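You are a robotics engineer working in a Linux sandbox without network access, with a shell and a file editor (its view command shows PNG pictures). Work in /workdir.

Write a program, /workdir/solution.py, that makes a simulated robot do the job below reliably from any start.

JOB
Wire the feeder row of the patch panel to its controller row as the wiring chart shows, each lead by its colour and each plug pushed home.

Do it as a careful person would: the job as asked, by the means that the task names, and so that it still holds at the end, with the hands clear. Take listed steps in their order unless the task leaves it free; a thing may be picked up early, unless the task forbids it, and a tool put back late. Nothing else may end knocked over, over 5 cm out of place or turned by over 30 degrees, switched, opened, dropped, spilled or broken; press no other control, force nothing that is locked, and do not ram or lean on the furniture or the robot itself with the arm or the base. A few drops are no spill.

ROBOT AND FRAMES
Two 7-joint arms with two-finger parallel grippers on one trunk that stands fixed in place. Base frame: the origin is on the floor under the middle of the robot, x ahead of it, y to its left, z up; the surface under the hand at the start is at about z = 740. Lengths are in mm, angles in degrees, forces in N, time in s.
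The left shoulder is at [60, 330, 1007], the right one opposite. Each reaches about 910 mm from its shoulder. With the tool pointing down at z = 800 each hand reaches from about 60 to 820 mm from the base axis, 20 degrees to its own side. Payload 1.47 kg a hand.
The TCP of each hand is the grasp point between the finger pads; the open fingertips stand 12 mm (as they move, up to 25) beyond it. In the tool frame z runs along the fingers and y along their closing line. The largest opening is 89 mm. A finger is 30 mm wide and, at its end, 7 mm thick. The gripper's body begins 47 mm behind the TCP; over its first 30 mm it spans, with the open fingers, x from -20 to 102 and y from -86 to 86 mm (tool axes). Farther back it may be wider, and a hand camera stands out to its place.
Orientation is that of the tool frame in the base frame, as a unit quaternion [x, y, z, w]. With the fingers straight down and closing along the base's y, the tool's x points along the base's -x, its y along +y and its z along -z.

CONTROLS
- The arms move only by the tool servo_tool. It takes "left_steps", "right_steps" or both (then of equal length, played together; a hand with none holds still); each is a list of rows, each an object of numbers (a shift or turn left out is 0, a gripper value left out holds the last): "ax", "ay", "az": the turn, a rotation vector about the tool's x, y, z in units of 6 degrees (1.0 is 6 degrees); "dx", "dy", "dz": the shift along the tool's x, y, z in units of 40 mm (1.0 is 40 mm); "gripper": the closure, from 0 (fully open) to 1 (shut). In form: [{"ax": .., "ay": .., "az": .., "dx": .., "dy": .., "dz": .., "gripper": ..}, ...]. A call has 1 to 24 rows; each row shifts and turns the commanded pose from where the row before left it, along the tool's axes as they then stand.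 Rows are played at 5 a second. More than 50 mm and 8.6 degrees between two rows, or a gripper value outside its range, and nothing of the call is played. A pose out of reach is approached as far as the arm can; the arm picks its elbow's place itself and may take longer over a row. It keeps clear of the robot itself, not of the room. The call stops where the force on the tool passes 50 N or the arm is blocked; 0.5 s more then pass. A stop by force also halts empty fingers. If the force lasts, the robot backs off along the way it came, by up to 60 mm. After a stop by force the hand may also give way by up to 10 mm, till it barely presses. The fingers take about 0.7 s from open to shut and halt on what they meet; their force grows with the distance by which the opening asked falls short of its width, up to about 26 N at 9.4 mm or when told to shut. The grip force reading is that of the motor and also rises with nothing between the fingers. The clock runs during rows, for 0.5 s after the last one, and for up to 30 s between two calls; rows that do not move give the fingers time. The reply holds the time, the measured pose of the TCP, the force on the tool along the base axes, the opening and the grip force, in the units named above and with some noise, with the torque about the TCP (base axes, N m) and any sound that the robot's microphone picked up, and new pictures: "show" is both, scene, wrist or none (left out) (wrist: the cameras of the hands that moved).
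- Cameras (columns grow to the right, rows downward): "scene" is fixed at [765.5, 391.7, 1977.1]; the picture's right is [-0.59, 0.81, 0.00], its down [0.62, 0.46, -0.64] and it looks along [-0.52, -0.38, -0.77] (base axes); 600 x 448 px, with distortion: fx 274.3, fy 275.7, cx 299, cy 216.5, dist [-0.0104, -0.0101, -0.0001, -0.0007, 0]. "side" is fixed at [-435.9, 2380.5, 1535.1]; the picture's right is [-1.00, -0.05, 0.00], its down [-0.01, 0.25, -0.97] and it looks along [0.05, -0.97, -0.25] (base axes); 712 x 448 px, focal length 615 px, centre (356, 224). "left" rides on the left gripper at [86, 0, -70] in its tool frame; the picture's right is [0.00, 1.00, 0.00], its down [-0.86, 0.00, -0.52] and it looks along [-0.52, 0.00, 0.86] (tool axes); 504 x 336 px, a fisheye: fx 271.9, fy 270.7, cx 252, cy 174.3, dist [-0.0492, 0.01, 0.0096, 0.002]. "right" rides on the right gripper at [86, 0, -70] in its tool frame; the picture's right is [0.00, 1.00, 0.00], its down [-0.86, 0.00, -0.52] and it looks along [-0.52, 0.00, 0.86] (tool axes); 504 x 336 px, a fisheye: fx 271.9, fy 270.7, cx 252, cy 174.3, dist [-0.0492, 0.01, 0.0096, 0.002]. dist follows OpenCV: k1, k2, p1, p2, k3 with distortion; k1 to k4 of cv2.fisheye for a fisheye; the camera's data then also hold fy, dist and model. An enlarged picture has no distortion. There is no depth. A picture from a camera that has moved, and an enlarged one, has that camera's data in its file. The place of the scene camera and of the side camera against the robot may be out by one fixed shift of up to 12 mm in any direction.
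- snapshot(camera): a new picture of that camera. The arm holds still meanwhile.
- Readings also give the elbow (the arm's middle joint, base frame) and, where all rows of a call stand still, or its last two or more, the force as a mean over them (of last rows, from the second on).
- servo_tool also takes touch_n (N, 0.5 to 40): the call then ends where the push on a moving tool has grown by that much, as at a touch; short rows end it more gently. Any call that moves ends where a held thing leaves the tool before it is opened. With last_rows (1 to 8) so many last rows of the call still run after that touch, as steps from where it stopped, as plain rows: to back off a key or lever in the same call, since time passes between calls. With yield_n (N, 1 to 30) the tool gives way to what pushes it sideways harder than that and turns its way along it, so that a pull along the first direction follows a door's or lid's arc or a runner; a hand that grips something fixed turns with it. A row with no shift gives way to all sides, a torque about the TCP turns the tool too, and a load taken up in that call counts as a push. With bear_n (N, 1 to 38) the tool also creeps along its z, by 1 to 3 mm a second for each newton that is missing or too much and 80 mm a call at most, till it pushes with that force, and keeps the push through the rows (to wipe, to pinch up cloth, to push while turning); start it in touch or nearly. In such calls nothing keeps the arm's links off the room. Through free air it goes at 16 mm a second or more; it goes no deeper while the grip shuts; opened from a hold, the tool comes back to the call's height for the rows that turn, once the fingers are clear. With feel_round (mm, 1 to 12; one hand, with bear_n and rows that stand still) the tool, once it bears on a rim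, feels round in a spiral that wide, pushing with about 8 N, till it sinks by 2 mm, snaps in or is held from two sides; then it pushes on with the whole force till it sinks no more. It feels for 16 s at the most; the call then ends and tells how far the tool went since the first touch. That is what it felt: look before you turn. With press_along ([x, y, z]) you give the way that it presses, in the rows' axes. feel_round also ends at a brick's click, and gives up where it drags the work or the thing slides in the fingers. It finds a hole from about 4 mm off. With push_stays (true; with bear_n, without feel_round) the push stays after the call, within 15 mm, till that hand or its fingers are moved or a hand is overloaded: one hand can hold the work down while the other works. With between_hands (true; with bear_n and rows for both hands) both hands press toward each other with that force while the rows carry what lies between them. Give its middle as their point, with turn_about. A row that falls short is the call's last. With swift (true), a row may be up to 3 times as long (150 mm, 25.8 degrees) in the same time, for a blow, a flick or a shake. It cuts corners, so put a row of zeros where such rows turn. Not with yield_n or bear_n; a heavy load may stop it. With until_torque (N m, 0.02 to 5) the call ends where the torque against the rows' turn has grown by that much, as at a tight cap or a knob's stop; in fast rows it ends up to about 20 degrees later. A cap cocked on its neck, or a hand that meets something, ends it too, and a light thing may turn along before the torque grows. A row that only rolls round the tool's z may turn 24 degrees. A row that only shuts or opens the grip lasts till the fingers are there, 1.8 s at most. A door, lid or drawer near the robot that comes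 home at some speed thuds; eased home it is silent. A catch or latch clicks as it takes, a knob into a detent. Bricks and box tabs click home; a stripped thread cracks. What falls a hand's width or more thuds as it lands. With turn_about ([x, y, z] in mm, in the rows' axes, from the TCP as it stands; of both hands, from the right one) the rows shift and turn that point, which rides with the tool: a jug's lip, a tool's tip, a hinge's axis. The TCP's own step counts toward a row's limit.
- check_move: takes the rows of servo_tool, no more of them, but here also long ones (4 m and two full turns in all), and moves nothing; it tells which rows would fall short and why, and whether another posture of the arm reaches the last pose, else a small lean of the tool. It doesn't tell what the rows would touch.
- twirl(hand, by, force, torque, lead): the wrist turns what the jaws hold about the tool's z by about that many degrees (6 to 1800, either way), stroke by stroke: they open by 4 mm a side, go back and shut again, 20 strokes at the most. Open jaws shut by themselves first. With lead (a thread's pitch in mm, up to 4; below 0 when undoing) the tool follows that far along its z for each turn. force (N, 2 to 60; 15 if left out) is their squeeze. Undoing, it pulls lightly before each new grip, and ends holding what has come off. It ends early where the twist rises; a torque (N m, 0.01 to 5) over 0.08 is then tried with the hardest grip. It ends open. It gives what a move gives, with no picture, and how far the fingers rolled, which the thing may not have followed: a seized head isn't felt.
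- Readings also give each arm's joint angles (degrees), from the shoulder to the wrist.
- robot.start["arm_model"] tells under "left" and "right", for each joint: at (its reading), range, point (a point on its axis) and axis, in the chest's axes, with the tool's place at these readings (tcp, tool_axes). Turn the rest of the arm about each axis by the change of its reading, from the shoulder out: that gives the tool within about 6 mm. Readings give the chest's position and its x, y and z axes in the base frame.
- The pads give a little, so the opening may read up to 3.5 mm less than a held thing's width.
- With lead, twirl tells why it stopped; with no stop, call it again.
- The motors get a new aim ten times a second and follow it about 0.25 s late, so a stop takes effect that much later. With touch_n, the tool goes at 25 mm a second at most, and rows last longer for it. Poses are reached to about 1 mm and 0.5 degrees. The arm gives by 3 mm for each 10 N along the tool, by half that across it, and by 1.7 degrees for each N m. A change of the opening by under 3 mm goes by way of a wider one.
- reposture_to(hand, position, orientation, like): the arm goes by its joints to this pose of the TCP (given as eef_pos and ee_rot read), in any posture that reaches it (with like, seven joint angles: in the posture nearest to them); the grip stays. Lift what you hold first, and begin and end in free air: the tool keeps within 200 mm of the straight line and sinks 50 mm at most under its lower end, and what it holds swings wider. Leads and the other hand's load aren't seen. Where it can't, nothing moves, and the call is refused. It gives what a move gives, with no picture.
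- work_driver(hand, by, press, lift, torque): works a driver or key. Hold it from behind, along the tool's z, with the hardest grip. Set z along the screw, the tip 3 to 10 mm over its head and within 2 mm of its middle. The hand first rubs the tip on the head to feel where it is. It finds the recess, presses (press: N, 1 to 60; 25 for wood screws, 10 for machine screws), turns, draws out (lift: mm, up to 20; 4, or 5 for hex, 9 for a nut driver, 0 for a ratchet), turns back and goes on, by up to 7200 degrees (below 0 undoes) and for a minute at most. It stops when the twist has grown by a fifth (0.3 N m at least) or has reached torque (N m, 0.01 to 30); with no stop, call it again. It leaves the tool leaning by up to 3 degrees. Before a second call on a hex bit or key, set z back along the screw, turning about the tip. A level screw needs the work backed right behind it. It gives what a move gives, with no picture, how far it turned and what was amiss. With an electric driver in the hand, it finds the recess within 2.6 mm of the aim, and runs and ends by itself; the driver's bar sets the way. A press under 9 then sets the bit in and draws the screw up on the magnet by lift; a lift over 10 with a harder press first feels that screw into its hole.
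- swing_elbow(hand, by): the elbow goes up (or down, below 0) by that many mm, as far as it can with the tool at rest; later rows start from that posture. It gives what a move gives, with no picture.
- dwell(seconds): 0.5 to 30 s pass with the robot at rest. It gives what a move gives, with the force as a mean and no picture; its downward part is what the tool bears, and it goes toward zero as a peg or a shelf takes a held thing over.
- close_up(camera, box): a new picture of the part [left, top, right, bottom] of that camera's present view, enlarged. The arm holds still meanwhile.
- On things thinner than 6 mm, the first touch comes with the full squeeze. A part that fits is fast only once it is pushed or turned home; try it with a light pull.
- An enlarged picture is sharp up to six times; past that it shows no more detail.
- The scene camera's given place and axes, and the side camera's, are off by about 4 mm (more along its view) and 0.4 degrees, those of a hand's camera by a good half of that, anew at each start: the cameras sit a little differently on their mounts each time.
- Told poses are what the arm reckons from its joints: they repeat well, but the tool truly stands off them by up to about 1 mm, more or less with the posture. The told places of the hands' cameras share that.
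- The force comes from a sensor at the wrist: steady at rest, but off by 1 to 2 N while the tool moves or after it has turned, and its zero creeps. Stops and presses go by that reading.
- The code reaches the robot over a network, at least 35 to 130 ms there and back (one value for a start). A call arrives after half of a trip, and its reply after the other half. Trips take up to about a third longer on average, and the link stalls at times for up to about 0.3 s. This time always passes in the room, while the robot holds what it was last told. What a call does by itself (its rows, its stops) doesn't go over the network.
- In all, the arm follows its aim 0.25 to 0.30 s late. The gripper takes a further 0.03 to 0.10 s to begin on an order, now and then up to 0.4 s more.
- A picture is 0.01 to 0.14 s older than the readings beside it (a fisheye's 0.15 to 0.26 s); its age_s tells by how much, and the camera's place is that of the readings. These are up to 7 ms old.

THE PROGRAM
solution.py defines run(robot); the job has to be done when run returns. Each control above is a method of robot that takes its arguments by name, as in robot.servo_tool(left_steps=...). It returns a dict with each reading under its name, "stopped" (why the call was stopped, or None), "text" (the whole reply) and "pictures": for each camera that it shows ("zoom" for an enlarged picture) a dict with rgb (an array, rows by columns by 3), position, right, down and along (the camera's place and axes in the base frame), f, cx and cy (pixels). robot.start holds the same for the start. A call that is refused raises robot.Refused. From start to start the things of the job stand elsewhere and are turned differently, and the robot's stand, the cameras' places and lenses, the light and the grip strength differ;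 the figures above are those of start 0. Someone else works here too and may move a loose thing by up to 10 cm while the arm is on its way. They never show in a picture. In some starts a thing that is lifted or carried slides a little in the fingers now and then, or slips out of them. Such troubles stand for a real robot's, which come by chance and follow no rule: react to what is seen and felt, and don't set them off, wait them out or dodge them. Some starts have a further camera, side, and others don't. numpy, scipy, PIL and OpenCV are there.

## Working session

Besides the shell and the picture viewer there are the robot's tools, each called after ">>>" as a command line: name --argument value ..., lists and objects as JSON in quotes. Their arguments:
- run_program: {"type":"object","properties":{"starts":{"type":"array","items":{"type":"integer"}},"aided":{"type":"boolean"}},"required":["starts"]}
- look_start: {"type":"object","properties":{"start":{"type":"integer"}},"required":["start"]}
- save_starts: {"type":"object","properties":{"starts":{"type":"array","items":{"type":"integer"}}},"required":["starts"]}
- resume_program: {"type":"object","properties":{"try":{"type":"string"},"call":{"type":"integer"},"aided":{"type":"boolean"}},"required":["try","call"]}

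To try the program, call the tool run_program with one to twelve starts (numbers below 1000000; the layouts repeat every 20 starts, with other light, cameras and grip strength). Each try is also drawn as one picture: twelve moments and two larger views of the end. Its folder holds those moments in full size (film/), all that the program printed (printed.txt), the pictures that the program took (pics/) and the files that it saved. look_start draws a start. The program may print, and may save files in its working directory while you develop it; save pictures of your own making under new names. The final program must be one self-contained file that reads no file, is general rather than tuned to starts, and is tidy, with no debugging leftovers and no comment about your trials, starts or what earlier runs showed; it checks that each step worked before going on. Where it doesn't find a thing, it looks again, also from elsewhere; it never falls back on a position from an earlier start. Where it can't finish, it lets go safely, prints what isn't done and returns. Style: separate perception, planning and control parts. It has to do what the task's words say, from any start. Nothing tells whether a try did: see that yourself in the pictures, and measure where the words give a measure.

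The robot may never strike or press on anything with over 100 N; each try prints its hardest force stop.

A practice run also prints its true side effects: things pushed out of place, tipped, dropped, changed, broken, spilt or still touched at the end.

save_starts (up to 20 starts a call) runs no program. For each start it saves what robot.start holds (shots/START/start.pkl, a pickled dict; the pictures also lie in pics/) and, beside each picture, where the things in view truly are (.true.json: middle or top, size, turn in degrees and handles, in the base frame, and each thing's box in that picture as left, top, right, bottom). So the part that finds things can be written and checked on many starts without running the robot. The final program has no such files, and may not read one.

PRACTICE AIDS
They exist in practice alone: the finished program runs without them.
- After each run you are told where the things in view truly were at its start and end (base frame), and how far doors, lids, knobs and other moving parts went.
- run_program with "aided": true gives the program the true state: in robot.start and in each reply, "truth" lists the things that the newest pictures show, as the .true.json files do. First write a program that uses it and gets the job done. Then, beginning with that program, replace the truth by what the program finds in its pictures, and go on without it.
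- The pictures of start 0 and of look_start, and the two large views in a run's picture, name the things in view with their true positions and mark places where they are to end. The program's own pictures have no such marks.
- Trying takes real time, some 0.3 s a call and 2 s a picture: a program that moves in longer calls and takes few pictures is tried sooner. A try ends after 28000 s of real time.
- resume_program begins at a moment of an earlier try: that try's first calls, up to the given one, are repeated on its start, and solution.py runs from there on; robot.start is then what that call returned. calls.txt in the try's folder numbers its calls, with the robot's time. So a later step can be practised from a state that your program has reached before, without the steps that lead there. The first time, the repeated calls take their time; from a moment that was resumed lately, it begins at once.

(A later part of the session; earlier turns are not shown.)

```bash
cd /workdir && ls src && wc -l src/* && cat mk.sh && cat src/h_job.py
```

```text
a_head.py
b_view.py
c_panel.py
d_colour.py
e_plug.py
e_sight.py
f_plan.py
g_control.py
h_job.py
x_catch.py
x_data1.py
x_force.py
x_lim.py
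z_dev.py
   93 src/a_head.py
  110 src/b_view.py
  116 src/c_panel.py
   35 src/d_colour.py
  164 src/e_plug.py
  165 src/e_sight.py
  195 src/f_plan.py
  128 src/g_control.py
  438 src/h_job.py
   41 src/x_catch.py
   26 src/x_data1.py
   24 src/x_force.py
    1 src/x_lim.py
   44 src/z_dev.py
 1580 total
#!/bin/bash
# mk.sh [x-file] : development build;  mk.sh final : clean build
cd /workdir
if [ "$1" = final ]; then cat src/[a-w]_*.py > solution.py; else cat src/[a-w]_*.py $1 src/z_dev.py > solution.py; fi
python3 -m pyflakes solution.py 2>/dev/null | head; python3 -c "import ast;ast.parse(open('solution.py').read())"; wc -l solution.py


# --------------------------------------------------------------------------------------
# The job
# --------------------------------------------------------------------------------------

STEPS_PER_LEAD = 30
HANGER_TURNS = (0, 60, 120, 30, 180, 90, 150)
SEATING_PUSH = 12.0  # N
MOST_PUSH = 23.0  # N; beyond it a plug slides in the fingers
STIFFNESS = 2.8  # N for each mm that the arm gives
HOME_GAP = 1.5


def park(rig, hand):
    """Takes an empty hand up and out of the way."""
    pose = rig.pose(hand)
    if np.linalg.norm(pose.position - PARKING[hand].position) < 10:
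        return
    path = [pose.shifted((980 - pose.position[2]) * UP)] if pose.position[2] < 960 else []
    rig.move({hand: path + [PARKING[hand]]}, step=45)
    rig.straighten(hand, PARKING[hand])


def look_for_panel(rig):
    for hand, place in (("left", (520, 80, 1130)), ("right", (480, -120, 1130)), ("left", (620, 150, 1160))):
        park(rig, OTHER[hand])
        rig.go({hand: Pose.placing(CAMERA_IN_TOOL, place, 0)}, step=45, settle=True, openings={hand: FULL_OPENING})
        panel = find_panel(rig.look(hand))
        if panel is not None:
            return panel
    raise Trouble("the panel was not found")


def measure_panel(rig, panel):
    """Measures the panel, and with it how both cameras sit and how they see colours."""
    views = []
    for distance in (260, 220):
        for hand in HANDS:
            park(rig, OTHER[hand])
            for yaw, pitch in ((0, 25), (0, -10), (80, 0), (-50, 10)):
                rig.move({hand: viewpoint(panel.middle, distance, SIDE[hand] * yaw, pitch)}, step=45, settle=True,
                         openings={hand: FULL_OPENING})
                views.append((hand, rig.look(hand)))
        fitted = calibrate(views, panel)
        if fitted is not None:
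            panel, mounts = fitted
            for hand, lens in rig.lenses.items():
                lens.mount = mounts[hand]
                lens.gain = white_balance([view for owner, view in views if owner == hand], panel)
            dbg('panel', panel.middle, panel.yaw, mounts)
            return panel
    raise Trouble("the sockets could not be measured")


def look_at_chart(rig, panel):
    for hand, place, pitch in (("right", (90, 0, 330), 66), ("right", (60, 0, 360), 58), ("left", (110, 0, 340), 62)):
        park(rig, OTHER[hand])
        rig.move({hand: Pose.placing(CAMERA_IN_TOOL, panel.place(place), 0, pitch)}, step=45, settle=True)
        chart = read_chart(rig.look(hand), panel)
        if chart is not None:
            dbg('chart', chart)
            return chart
    raise Trouble("the chart could not be read")


class Table:
    """Finds leads that lie about."""

    def __init__(self, rig, plan):
        self.rig, self.plan = rig, plan
        self.views = []

    def scan(self, round_number=0):
        self.views = []
        for poses in self.plan.overviews(round_number):
            self.rig.move(poses, step=45, settle=True, openings=dict.fromkeys(HANDS, FULL_OPENING))
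            self.views += [self.rig.look(hand) for hand in HANDS]

    def candidates(self, views, colour):
        found = [item for view in views for item in find_lying(view, colour, self.plan.panel, self.plan.chart)]
        return sorted(found, key=lambda item: -item[0])

    def confirm(self, hand, colour, plug):
        """The plug and the clutter round it as an enlarged picture shows them, or None if it is no plug."""
        view = self.rig.look_at(hand, plug.ends, 22)
        plug, support = refine_lying(view, colour, plug)
        dbg('confirm', plug, round(support, 2), round(clutter(view, plug, colour), 2))
        on_panel = self.plan.panel.distance(plug.middle) < 0
        return (plug, clutter(view, plug, colour)) if support > (0.8 if on_panel else 0.55) else None

    def inspect(self, colour, place):
        hand = "left" if place[1] > 0 else "right"
        park(self.rig, OTHER[hand])
        self.rig.move({hand: self.plan.within_reach(hand, viewpoint(place, 260, 0, 15))}, step=45, settle=True,
                      openings={hand: FULL_OPENING})
        near = [plug for _, plug in self.candidates([self.rig.look(hand)], colour)
                if np.linalg.norm(plug.middle - place) < 220]
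        return [seen for seen in (self.confirm(hand, colour, plug) for plug in near[:3]) if seen is not None]

    def find(self, colour):
        """The plugs of a lead, each with the clutter round it."""
        for round_number in range(4):
            if round_number:
                for hand in HANDS:
                    park(self.rig, hand)
                self.scan(round_number - 1)
            visited = []
            for score, plug in self.candidates(self.views, colour):
                if len(visited) < 3 and all(np.linalg.norm(plug.middle - place) > 80 for place in visited):
                    dbg('candidate', colour, round(score, 2), plug)
                    visited.append(plug.middle)
                    plugs = self.inspect(colour, plug.middle)
                    if plugs:
                        return plugs
        raise Trouble("it was not found")


class Lead:
    """Takes one lead from the table to its two sockets."""

    def __init__(self, rig, plan, table, colour):
        self.rig, self.plan, self.table, self.colour = rig, plan, table, colour
        self.grips = {}
        self.spoilt_grips = set()
        self.seated = set()
        self.tried_picks = []
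        self.missed_catches = 0
        self.failed_pushes = [0, 0]

    def wire(self):
        """Works on the lead till both plugs are home. Tells whether they are."""
        for _ in range(STEPS_PER_LEAD):
            try:
                self.next_step()
            except Trouble as trouble:
                print(f"{self.colour} lead: {trouble}")
                self.regroup()
            if len(self.seated) == 2:
                return True
        self.lay_down()
        return False

    def next_step(self):
        awkward = [hand for hand, grip in self.grips.items() if hand in self.spoilt_grips or not can_go_home(grip)]
        dbg('STEP', self.colour, self.seated, self.grips, awkward)
        if self.seated:
            if self.grips and not awkward:
                self.plug_controller_end()
            else:
                self.unplug_feeder_end()
        elif not self.grips:
            self.pick_up()
        elif len(self.grips) == 1:
            self.hang()
        elif awkward:
            self.let_hang(min(awkward, key=lambda hand: self.rig.pose(hand).position[2]))
        else:
            self.plug_feeder_end()

    def regroup(self):
        """Takes the hands that hold no plug out of the way."""
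        for hand in HANDS:
            if hand not in self.grips or not self.rig.holds_plug(hand):
                self.withdraw(hand)

    def withdraw(self, hand):
        self.grips.pop(hand, None)
        if self.rig.opening(hand) < 24:
            self.rig.grip(hand, 26)
        pose = self.rig.pose(hand)
        if pose.position[2] < self.plan.panel.top + 120:
            self.rig.move({hand: pose.shifted(-70 * pose.axes[:, 2])}, step=20)
        park(self.rig, hand)

    def lay_down(self):
        """Puts whatever is held on the table behind the panel, and clears the hands."""
        rig, plan = self.rig, self.plan
        if self.grips:
            paths = {}
            for hand, grip in self.grips.items():
                if self.seated:
                    paths[hand] = [plan.waiting(self.colour, grip, height) for height in (100, 5 - PANEL_HEIGHT)]
                else:
                    paths[hand] = [plan.at_station(hand, facing_of(grip), 100, height, 0) for height in (190, -35)]
            rig.move({hand: path[0] for hand, path in paths.items()}, step=20)
            rig.move({hand: path[1] for hand, path in paths.items()}, step=5, touch_n=6)
        for hand in HANDS:
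            self.withdraw(hand)

    def close_on(self, hand, grip):
        self.rig.grip(hand, 0)
        if not self.rig.holds_plug(hand):
            raise Trouble(f"the {hand} fingers closed to {self.rig.opening(hand):.0f} mm, not on a plug")
        self.grips[hand] = grip
        self.spoilt_grips.discard(hand)

    def check_held(self):
        for hand in self.grips:
            if not self.rig.holds_plug(hand):
                raise Trouble(f"the plug slipped from the {hand} hand")

    def check_grip(self, hand, also=()):
        """Looks how the plug sits in the fingers now. Returns the picture and how well the plug shows in it."""
        self.check_held()
        pose = self.rig.pose(hand)
        view = self.rig.look_at(hand, [*self.grips[hand].in_base(pose).ends, *also])
        grip, support = refine_held(view, self.grips[hand], pose)
        dbg('held', hand, grip.middle, round(lean_of(grip), 1), 'tip', grip.tip, round(support, 2))
        if support > 0.5:
            self.grips[hand] = grip
        return view, support

    # From the table to both hands

    def choose_pick(self):
        seen = self.table.find(self.colour)[:2]
        picks = [pick for (plug, mess), (partner, _) in zip(seen, seen[::-1])
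                 for pick in self.plan.picks(plug, mess, partner)]
        if not picks:
            raise Trouble("it lies out of reach")
        best = min(picks, key=lambda pick: pick.cost + sum(
            0.4 + 0.2 * (pick[1:3] == old[1:3]) for old in self.tried_picks
            if np.linalg.norm(pick.plug.middle - old.plug.middle) < 12))
        dbg('pick', *best[1:], [round(p.cost, 2) for p in picks])
        self.tried_picks.append(best)
        return best

    def pick_up(self):
        rig, plan = self.rig, self.plan
        _, hand, facing, plug = self.choose_pick()
        park(rig, OTHER[hand])
        pose = plan.over_plug(hand, facing, plug)
        rig.go({hand: [plan.within_reach(hand, pose.shifted(200 * UP)), pose.shifted(85 * UP)]}, step=45, settle=True,
               openings={hand: FULL_OPENING})
        seen = self.table.confirm(hand, self.colour, plug)
        if seen is None or seen[0].axis @ plug.axis < 0.8:
            raise Trouble("its plug is no longer where it was seen")
        pose = plan.over_plug(hand, facing, seen[0])
        for _ in range(4):
            rig.go({hand: pose.shifted(24 * UP)}, step=20, openings={hand: PICK_OPENING})
            rig.move({hand: pose}, step=4, touch_n=7)
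            if rig.pose(hand).position[2] < pose.position[2] + 4:
                self.close_on(hand, seen[0].in_tool(rig.pose(hand)))
                return
            rig.shove_aside(hand)
            rig.go({hand: pose.shifted(24 * UP)}, step=20)
        raise Trouble("something lies in the fingers' way")

    def hang(self):
        """Hangs the lead at the station, and takes its free plug with the other hand.

        A bowed cable can lie against that hand and keep the plug from it, so after a miss the lead is turned.
        """
        (holder, grip), = self.grips.items()
        goal = self.plan.hanger(holder, grip, HANGER_TURNS[self.missed_catches % len(HANGER_TURNS)])
        self.rig.go({holder: self.plan.way_to_station(holder, self.rig.pose(holder), goal)}, step=25)
        self.catch(OTHER[holder])

    def let_hang(self, hand):
        """Lowers the plug in this hand to the station, lets it hang from the other one and takes it anew."""
        rig, plan, keeper = self.rig, self.plan, OTHER[hand]
        facing = facing_of(self.grips[hand])
        paths = {hand: [plan.at_station(hand, facing, 25, 25, LEAN)], keeper: [plan.hanger(keeper, self.grips[keeper])]}
        if rig.pose(hand).position[2] > rig.pose(keeper).position[2] - 100:
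            for each, path in paths.items():
                path.insert(0, plan.at_station(each, facing_of(self.grips[each]), 90, 115, 15))
        rig.go(paths, step=25)
        self.check_held()
        rig.grip(hand, 50)
        del self.grips[hand]
        if facing < 0:
            rig.go({hand: [plan.at_station(hand, way, 150, 105, LEAN) for way in (-1, 1)]})
        self.missed_catches = 0
        self.catch(hand)

    def follow(self, hand, plug):
        """The hanging plug as enlarged pictures show it once it is still, or None if it swings out of them."""
        for _ in range(6):
            before = plug
            plug, support = refine_hanging(self.rig.look_at(hand, plug.ends, 24), self.colour, plug)
            dbg('  zoom', plug, round(support, 2))
            if support < 0.45:
                break
            if np.linalg.norm(plug.middle - before.middle) < 2.5:
                return plug
            self.rig.wait(0.6)
        return None

    def watch(self, hand):
        """The hanging plug, once it hangs still."""
        rig, plan = self.rig, self.plan
        for shift in ((0, 0, 20), (0, 0, 75), (30, 40 * SIDE[hand], 30)):
            rig.go({hand: plan.watching(hand, plan.station + shift)}, settle=True, openings={hand: FULL_OPENING})
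            for _ in range(3):
                self.check_held()
                plug = find_hanging(rig.look(hand), self.colour, plan.station + shift)
                dbg('hanging', plug)
                plug = plug and self.follow(hand, plug)
                if plug:
                    return plug
                rig.wait(2)
        raise Trouble("its free plug was not seen hanging")

    def catch(self, hand):
        rig, plan, back = self.rig, self.plan, np.array([0.0, SIDE[hand], 0.0])
        self.missed_catches += 1
        plug = self.watch(hand)
        if abs(plug.axis @ back) > 0.42:
            raise Trouble("its free plug hangs at a bad slant")
        rig.go({hand: plan.catching(hand, plug).shifted(45 * back)}, step=25, settle=True, openings={hand: 44})
        closer, support = refine_hanging(rig.look_at(hand, plug.ends, 20), self.colour, plug, 3.0)
        dbg('  near', closer, round(support, 2))
        if support > 0.5:
            plug = Plug(closer.middle, plug.axis)
        rig.go({hand: plan.catching(hand, plug)}, step=12, settle=True)
        self.close_on(hand, GOOD_GRIP)
        self.missed_catches = 0
        self.check_grip(hand)

    # From both hands into the sockets

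    def plug_feeder_end(self):
        hand = self.plan.hands[FEEDER]
        if self.plan.panel.distance(self.rig.pose(hand).position) > 0:
            self.rig.go(self.plan.way_to_panel(self.colour, self.grips), step=30, settle=True)
        self.plug_in(FEEDER)

    def plug_controller_end(self):
        hand = self.plan.hands[CONTROLLER]
        self.rig.go({hand: [self.plan.over_socket(self.colour, CONTROLLER, self.grips[hand], height)
                            for height in (100, 60)]}, step=25, settle=True)
        self.plug_in(CONTROLLER)

    def plug_in(self, row):
        """Brushes other cables off the socket and pushes the plug home, or else draws it out again."""
        rig, plan, hand = self.rig, self.plan, self.plan.hands[row]
        socket, yaw = plan.socket(self.colour, row), plan.yaw(row)
        self.check_grip(hand)
        if not can_go_home(self.grips[hand]):
            return
        sweep = plan.sweep(row, self.failed_pushes[row])
        way = [(60, sweep[0]), *((3.5, aside) for aside in sweep[:-1]), (5.5, sweep[-1])]
        try:
            rig.go({hand: [plan.over_socket(self.colour, row, self.grips[hand], *place) for place in way]},
                   step=13, settle=True)
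            view, _ = self.check_grip(hand, [socket - 9 * heading(yaw), socket + 9 * heading(yaw)])
            self.push_home(hand, locate_socket(view, socket), yaw)
        except Trouble:
            self.draw_out(row)
            raise
        self.seated.add(row)
        self.withdraw(hand)

    def draw_out(self, row):
        """Lifts a plug that did not go home, and judges whether it has to be gripped anew."""
        rig, hand = self.rig, self.plan.hands[row]
        self.failed_pushes[row] += 1
        self.check_held()
        pose = rig.pose(hand)
        rig.move({hand: pose.shifted(25 * UP)}, step=4)
        rig.move({hand: pose.shifted(110 * UP)}, step=25, settle=True)
        if self.check_grip(hand)[1] < 0.7 or self.failed_pushes[row] % 3 == 0:
            self.spoilt_grips.add(hand)

    def depth(self, hand):
        """How far the held plug's tip is below the panel's top."""
        return self.plan.panel.top - self.rig.pose(hand).to_base(self.grips[hand].tip)[2]

    def push_home(self, hand, hole, yaw):
        """Pushes the plug into the hole under it, till its catch is heard and its barrel is seen on the panel."""
        rig, grip, since = self.rig, self.grips[hand], len(self.rig.sounds)
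        dbg('hole', hole - self.plan.panel.sockets.reshape(-1, 3)[np.linalg.norm(self.plan.panel.sockets.reshape(-1, 3) - hole, axis=1).argmin()])
        rig.go({hand: upright(grip, hole + 3 * UP, yaw)}, settle=True)
        unloaded = rig.force(hand)
        rig.move({hand: upright(grip, hole - 8 * UP, yaw)}, step=1.5, touch_n=9)
        dbg('entered', round(self.depth(hand), 1), rig.force(hand) - unloaded, rig.pose(hand).to_base(grip.tip) - hole)
        if self.depth(hand) < 3.5:
            rig.feel_for_hole(hand)
            dbg('felt', round(self.depth(hand), 1), rig.force(hand) - unloaded, rig.pose(hand).to_base(grip.tip) - hole)
            if self.depth(hand) < 3.5:
                raise Trouble("a pin did not find its hole")
        for _ in range(12):
            load, pose = rig.force(hand) - unloaded, rig.pose(hand)
            if rig.heard("snap", since) and load[2] > SEATING_PUSH:
                gap = gap_under(rig.look_at(hand, [hole - 4 * UP, hole + 44 * UP]), hole, pose)
                dbg('gap', round(gap, 2), 1)
                if gap < HOME_GAP:
                    return
            if load[2] > MOST_PUSH - 2 or self.depth(hand) > 20:
                break
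            stride = min(4.0 if self.depth(hand) < 6.5 else 2.5, (MOST_PUSH - load[2]) / STIFFNESS)
            rig.move({hand: pose.shifted(0.15 * load * [1, 1, 0] - stride * UP)}, step=1.5)
            dbg('pushed', round(self.depth(hand), 1), rig.force(hand) - unloaded, rig.pose(hand).to_base(grip.tip) - hole, rig.sounds[since:])
        raise Trouble("a plug would not go home")

    def unplug_feeder_end(self):
        """Takes the feeder plug out again, so that the lead can be hung and its other plug taken anew."""
        rig, plan = self.rig, self.plan
        (hand, other), yaw = plan.hands, plan.yaw(FEEDER)
        if other in self.grips:
            rig.go({other: plan.waiting(self.colour, self.grips[other], 130)}, step=25)
        pose = round_plug(Plug(plan.socket(self.colour, FEEDER) + BARREL_FACE * UP, -UP), yaw)
        back = pose.shifted(40 * heading(yaw))
        rig.go({hand: [back.shifted(150 * UP), back.shifted(5 * UP)]}, openings={hand: 30})
        rig.go({hand: pose}, step=8, settle=True)
        self.close_on(hand, GOOD_GRIP)
        rig.move({hand: pose.shifted(25 * UP)}, step=3)
        if not rig.holds_plug(hand):
            raise Trouble("the feeder plug did not come out")
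        self.seated.clear()
        rig.go({hand: pose.shifted(140 * UP)}, step=25, settle=True)
        self.check_grip(hand)


def wire_panel(rig):
    """Does the job. Returns what is left undone."""
    panel = measure_panel(rig, look_for_panel(rig))
    plan = Plan(panel, look_at_chart(rig, panel), rig.shoulders)
    table = Table(rig, plan)
    for hand in HANDS:
        park(rig, hand)
    table.scan()
    return [f"the {colour} lead" for colour in plan.order if not Lead(rig, plan, table, colour).wire()]


def run(robot):
    rig = Rig(robot)
    for hand in HANDS:
        if not rig.straighten(hand, PARKING[hand]):
            park(rig, hand)
    try:
        undone = wire_panel(rig)
    except Trouble as trouble:
        undone = [f"the wiring, as {trouble}"]
    for hand in HANDS:
        park(rig, hand)
    print("not done: " + ", ".join(undone) if undone else "all leads are plugged home")
```

```bash
cd /workdir && cat lg.sh pm.sh ed.py src/x_force.py src/z_dev.py; ./lg.sh 16 36 white | head -80
```

```text
#!/bin/bash
# lg.sh run start colour [all] : compact log of one lead
python3 - "$@" <<'P'
import sys,re
run,s,col=sys.argv[1:4]; al=len(sys.argv)>4
cur=None;n=0
for x in open(f'/workdir/runs/{int(run):03d}_start{s}/dev.txt'):
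    x=x.rstrip()
    if x.startswith('STEP'): cur=x.split()[1]
    m=re.match(r'  #(\d+)',x)
    if m: n=int(m.group(1))
    if cur!=col and col!='all': continue
    if m:
        if al and 'close_up' not in x and 'snapshot' not in x: print(re.sub(r' J=.*','',x).replace('servo ','').replace(', ',','))
        continue
    if x.startswith('STEP'): x=' '.join(x.split()[:3])+' '+x[x.rindex('['):]
    if x.startswith('     '):
        h=re.findall(r'heard: \w+',x)
        if 'as much as was asked' in x or 'it sank and' in x or len(x)<40: 
            if not h: continue
            x=' '.join(h)
    x=re.sub(r'Plug\(middle=array\(|axis=array\(|np.float64|\)|\(|,','',x); x=re.sub(r'\s+',' ',x); x=re.sub(r'(\d{2}\.\d)\d',r'\1',x)
    print(n,x[:170])
P
#!/bin/bash
# pm.sh run start cols scale n... : montage of the pictures of these calls
python3 - "$@" <<'P'
import sys
from dev import *
run,s,cols,sc=sys.argv[1:5]; d=f'runs/{int(run):03d}_start{s}'
ims=[cv2.imread(picfile(d,int(n))) for n in sys.argv[5:]]
mont(ims,int(cols),float(sc),'v/a.png',sys.argv[5:])
P
def sub(p, old, new):
    t=open(p).read(); assert t.count(old)==1,(p,old,t.count(old)); open(p,'w').write(t.replace(old,new))
def between(p, a, b, new):
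    t=open(p).read(); i=t.index(a); j=t.index(b,i) if b else len(t); open(p,'w').write(t[:i]+new+t[j:])
_push, _catch, _ctl = Lead.push_home, Lead.catch, Lead.plug_controller_end
def _forced(self): return abs(self.plan.panel.middle[0] - 375) < 15
def _once(self, key):
    done = self.__dict__.setdefault('_done', set())
    if key in done or not _forced(self): return False
    done.add(key); dbg('FORCE', key); return True
def push_home(self, hand, hole, yaw):
    k, row = self.plan.order.index(self.colour), self.plan.hands.index(hand)
    if (k, row) in ((1, 1), (3, 0), (6, 1)) and _once(self, 'spoil'):
        self.failed_pushes[row] = 2
        raise Trouble('test')
    if (k, row) == (2, 0) and (_once(self, 's1') or _once(self, 's2')):
        raise Trouble('test')
    _push(self, hand, hole, yaw)
def catch(self, hand):
    if self.plan.order.index(self.colour) == 0 and _once(self, 'drop'):
        self.rig.grip(OTHER[hand], 30); self.rig.grip(OTHER[hand], 0)
    _catch(self, hand)
def ctl(self):
    if self.plan.order.index(self.colour) == 4 and _once(self, 'dropc'):
        hand = self.plan.hands[1]
        self.rig.grip(hand, 30); self.rig.grip(hand, 0)
    _ctl(self)
Lead.push_home, Lead.catch, Lead.plug_controller_end = push_home, catch, ctl


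# ---- development only ----
import pickle, time as _time
np.set_printoptions(suppress=True, precision=2, linewidth=200)
_print = print
_log = open('dev.txt', 'w', buffering=1)
def dbg(*a): _print(*a, file=_log)
def print(*a):
    dbg('>>', *a)
    if a[0].startswith(('not done', 'all')): _print(*a)
class Spy:
    """Wraps the robot: logs each call and records truth beside each picture."""
    def __init__(s, robot):
        s._r = robot; s.start = robot.start; s.Refused = robot.Refused; s.n = 0; s.log = []
    def __getattr__(s, name):
        f = getattr(s._r, name)
        def call(**kw):
            s.n += 1
            try: l = f(**kw)
            except s.Refused as e:
                dbg(f'  #{s.n} {name} REFUSED {e}'); raise
            if name in ('snapshot', 'close_up'):
                dbg(f"  #{s.n} {name} {kw.get('camera')} {kw.get('box', '')}")
            elif name != 'check_move':
                hs = [h for h in HANDS if h + '_steps' in kw or kw.get('hand') == h]
                opt = {k: v for k, v in kw.items() if k in ('touch_n', 'bear_n', 'feel_round', 'seconds')}
                for h in hs or [None]:
                    if h: dbg(f"  #{s.n} t={l['time']} {name[:5]} {h[0].upper()} n={len(kw.get(h + '_steps', []))} {opt or ''} p={l[h + '_eef_pos']} F={l[h + '_wrist_force']} op={l[h + '_opening']} J={[round(v) for v in l[h + '_joint angles']]}")
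                    else: dbg(f"  #{s.n} t={l['time']} {name} {opt}")
                extra = [x for x in l['text'].split('\n') if x.strip() and not x.startswith(('left_', 'right_', 'time', 'chest', 'left joints', 'right joints'))]
                if extra: dbg('      ', extra)
            s.log.append((s.n, name, {k: v for k, v in kw.items() if not k.endswith('_steps')}, {k: v for k, v in l.items() if k != 'pictures'}))
            if s.n % 20 == 0: s.dump()
            return l
        return call
    def dump(s): pickle.dump(s.log, open('log.pkl', 'wb'))
_run = run
def run(robot):
    spy = Spy(robot)
    try: _run(spy)
    except Exception:
        import traceback; dbg(traceback.format_exc()); _print('CRASH', traceback.format_exc().splitlines()[-1])
    finally: spy.dump()
32 STEP white set []
32 candidate white 1.0 [566.6 -23.4 746.8] [-0.61 -0.79 0. ]
37 confirm [564.9 -25.0 747.7] [-0.6 -0.8 0.04] 1.0 0.05
38 confirm [597. -49.3 747.2] [-0.61 -0.79 0.04] 1.0 0.05
39 confirm [ 688.9 -157.8 746.8] [0.07 1. 0.01] 0.14 0.42
39 pick right -1.0 [564.9 -25.0 747.7] [-0.6 -0.8 0.04] [0.59 0.69 -0.11 -0.2 -0.12 -0.02 0.68 0.6]
41 confirm [565.7 -24.9 748.5] [-0.6 -0.8 -0.02] 1.0 0.06
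44 STEP white set ['right']
45 FORCE drop
46 heard: thud
48 >> white lead: the plug slipped from the right hand
53 STEP white set []
53 candidate white 1.0 [566.6 -23.4 746.8] [-0.61 -0.79 0. ]
56 confirm [518.3 17.4 747.5] [0.94 0.33 0.02] 0.65 0.0
57 confirm [497.3 55.7 747.4] [0.99 0.12 0.03] 0.63 0.0
58 confirm [ 692.2 -158.2 746.9] [ 0.04 1. -0.01] 0.37 0.39
58 pick left 1.0 [497.3 55.7 747.4] [0.99 0.12 0.03] [0.4 0.83 -0.34 -0.4 0.11 0.59 1.11]
62 confirm [496.2 53.3 748.1] [0.97 0.23 0.04] 0.53 0.0
62 >> white lead: its plug is no longer where it was seen
65 STEP white set []
65 candidate white 1.0 [566.6 -23.4 746.8] [-0.61 -0.79 0. ]
68 confirm [518.1 17.7 747.6] [0.95 0.3 0.02] 0.63 0.0
69 confirm [497.1 56.2 747.4] [1. 0.08 0.01] 0.62 0.0
70 confirm [ 691.6 -170.1 747.1] [ 0.04 1. -0.02] 0.36 0.49
70 pick right 1.0 [518.1 17.7 747.6] [0.95 0.3 0.02] [0.4 0.84 -0.34 -0.4 0.12 0.59 1.1]
72 confirm [517.4 14.7 748.1] [0.9 0.43 0.02] 0.49 0.0
72 >> white lead: its plug is no longer where it was seen
75 STEP white set []
75 candidate white 1.0 [566.6 -23.4 746.8] [-0.61 -0.79 0. ]
78 confirm [518.5 17.6 747.6 ] [0.95 0.31 0.03] 0.64 0.0
79 confirm [497.5 55.6 747.3] [0.99 0.12 0.02] 0.6 0.0
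80 confirm [ 692.4 -159.6 747. ] [ 0.05 1. -0.03] 0.38 0.41
80 pick left 1.0 [497.5 55.6 747.3] [0.99 0.12 0.02] [0.4 0.84 -0.34 -0.4 0.1 0.59 1.11]
84 confirm [495.7 53.5 748.0] [0.97 0.23 0.03] 0.52 0.0
84 >> white lead: its plug is no longer where it was seen
87 STEP white set []
87 candidate white 1.0 [566.6 -23.4 746.8] [-0.61 -0.79 0. ]
90 confirm [497.3 55.5 747.3] [0.99 0.12 0.03] 0.6 0.0
91 confirm [518.2 17.5 747.5] [0.95 0.31 0.03] 0.63 0.0
92 confirm [ 692.1 -162.0 746.8] [ 0.04 1. -0. ] 0.35 0.42
92 pick right 1.0 [518.2 17.5 747.5] [0.95 0.31 0.03] [-0.4 0.11 0.59 1.11 0.4 0.84 -0.34]
94 confirm [516.7 14.5 747.8] [0.91 0.42 0.02] 0.5 0.0
94 >> white lead: its plug is no longer where it was seen
97 STEP white set []
97 candidate white 1.0 [566.6 -23.4 746.8] [-0.61 -0.79 0. ]
100 confirm [518.4 17.7 747.5] [0.95 0.3 0.02] 0.65 0.0
101 confirm [497.5 55.7 747.3] [0.99 0.12 0.03] 0.62 0.0
102 confirm [ 692.1 -166.2 746.9] [ 0.05 1. -0.02] 0.37 0.46
102 pick left 1.0 [497.5 55.7 747.3] [0.99 0.12 0.03] [0.4 0.84 -0.34 -0.4 0.11 0.59 1.11]
106 confirm [496.2 53.0 747.9] [0.97 0.24 0.03] 0.49 0.0
106 >> white lead: its plug is no longer where it was seen
109 STEP white set []
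109 candidate white 1.0 [566.6 -23.4 746.8] [-0.61 -0.79 0. ]
112 confirm [518.2 17.8 747.5] [0.95 0.3 0.03] 0.65 0.0
113 confirm [497.1 56.3 747.4] [1. 0.08 0.01] 0.6 0.0
114 confirm [ 692.2 -159.9 746.9] [0.03 1. 0. ] 0.39 0.41
114 pick right 1.0 [518.2 17.8 747.5] [0.95 0.3 0.03] [0.4 0.84 -0.34 -0.4 0.12 0.59 1.1]
116 confirm [516.3 15.1 748.3 ] [-0.92 -0.38 -0.04] 0.52 0.0
116 >> white lead: its plug is no longer where it was seen
119 STEP white set []
119 candidate white 1.0 [566.6 -23.4 746.8] [-0.61 -0.79 0. ]
122 confirm [518.2 17.4 747.4] [0.94 0.33 0.03] 0.63 0.0
123 confirm [497.2 55.7 747.3] [0.99 0.12 0.03] 0.6 0.0
124 confirm [ 692.3 -156.3 746.8] [0.03 1. 0.01] 0.39 0.36
124 pick left -1.0 [497.2 55.7 747.3] [0.99 0.12 0.03] [0.4 0.83 -0.34 -0.4 0.11 0.59 1.11]
129 confirm [501.3 54.7 747.7] [0.94 0.33 0.03] 0.51 0.0
129 >> white lead: its plug is no longer where it was seen
133 STEP white set []
133 candidate white 1.0 [566.6 -23.4 746.8] [-0.61 -0.79 0. ]
136 confirm [497.3 56.0 747.4] [1. 0.08 0.01] 0.62 0.0
137 confirm [518.3 17.4 747.7] [0.95 0.3 0.02] 0.63 0.0
138 confirm [ 690.8 -162.7 746.9] [ 0.18 0.98 -0.01] 0.14 0.44
138 pick right 1.0 [518.3 17.4 747.7] [0.95 0.3 0.02] [-0.4 0.12 0.59 1.1 0.4 0.84 -0.34]
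140 confirm [517.3 14.3 748.3] [0.9 0.43 0.03] 0.5 0.0
140 >> white lead: its plug is no longer where it was seen
143 STEP white set []
143 candidate white 1.0 [566.6 -23.4 746.8] [-0.61 -0.79 0. ]
146 confirm [518.2 17.7 747.6] [0.95 0.3 0.03] 0.61 0.0
147 confirm [497.2 56.1 747.4] [1. 0.08 0.01] 0.62 0.0
148 confirm [ 691.8 -162.2 747.2 ] [ 0.04 1. -0.01] 0.38 0.43
```

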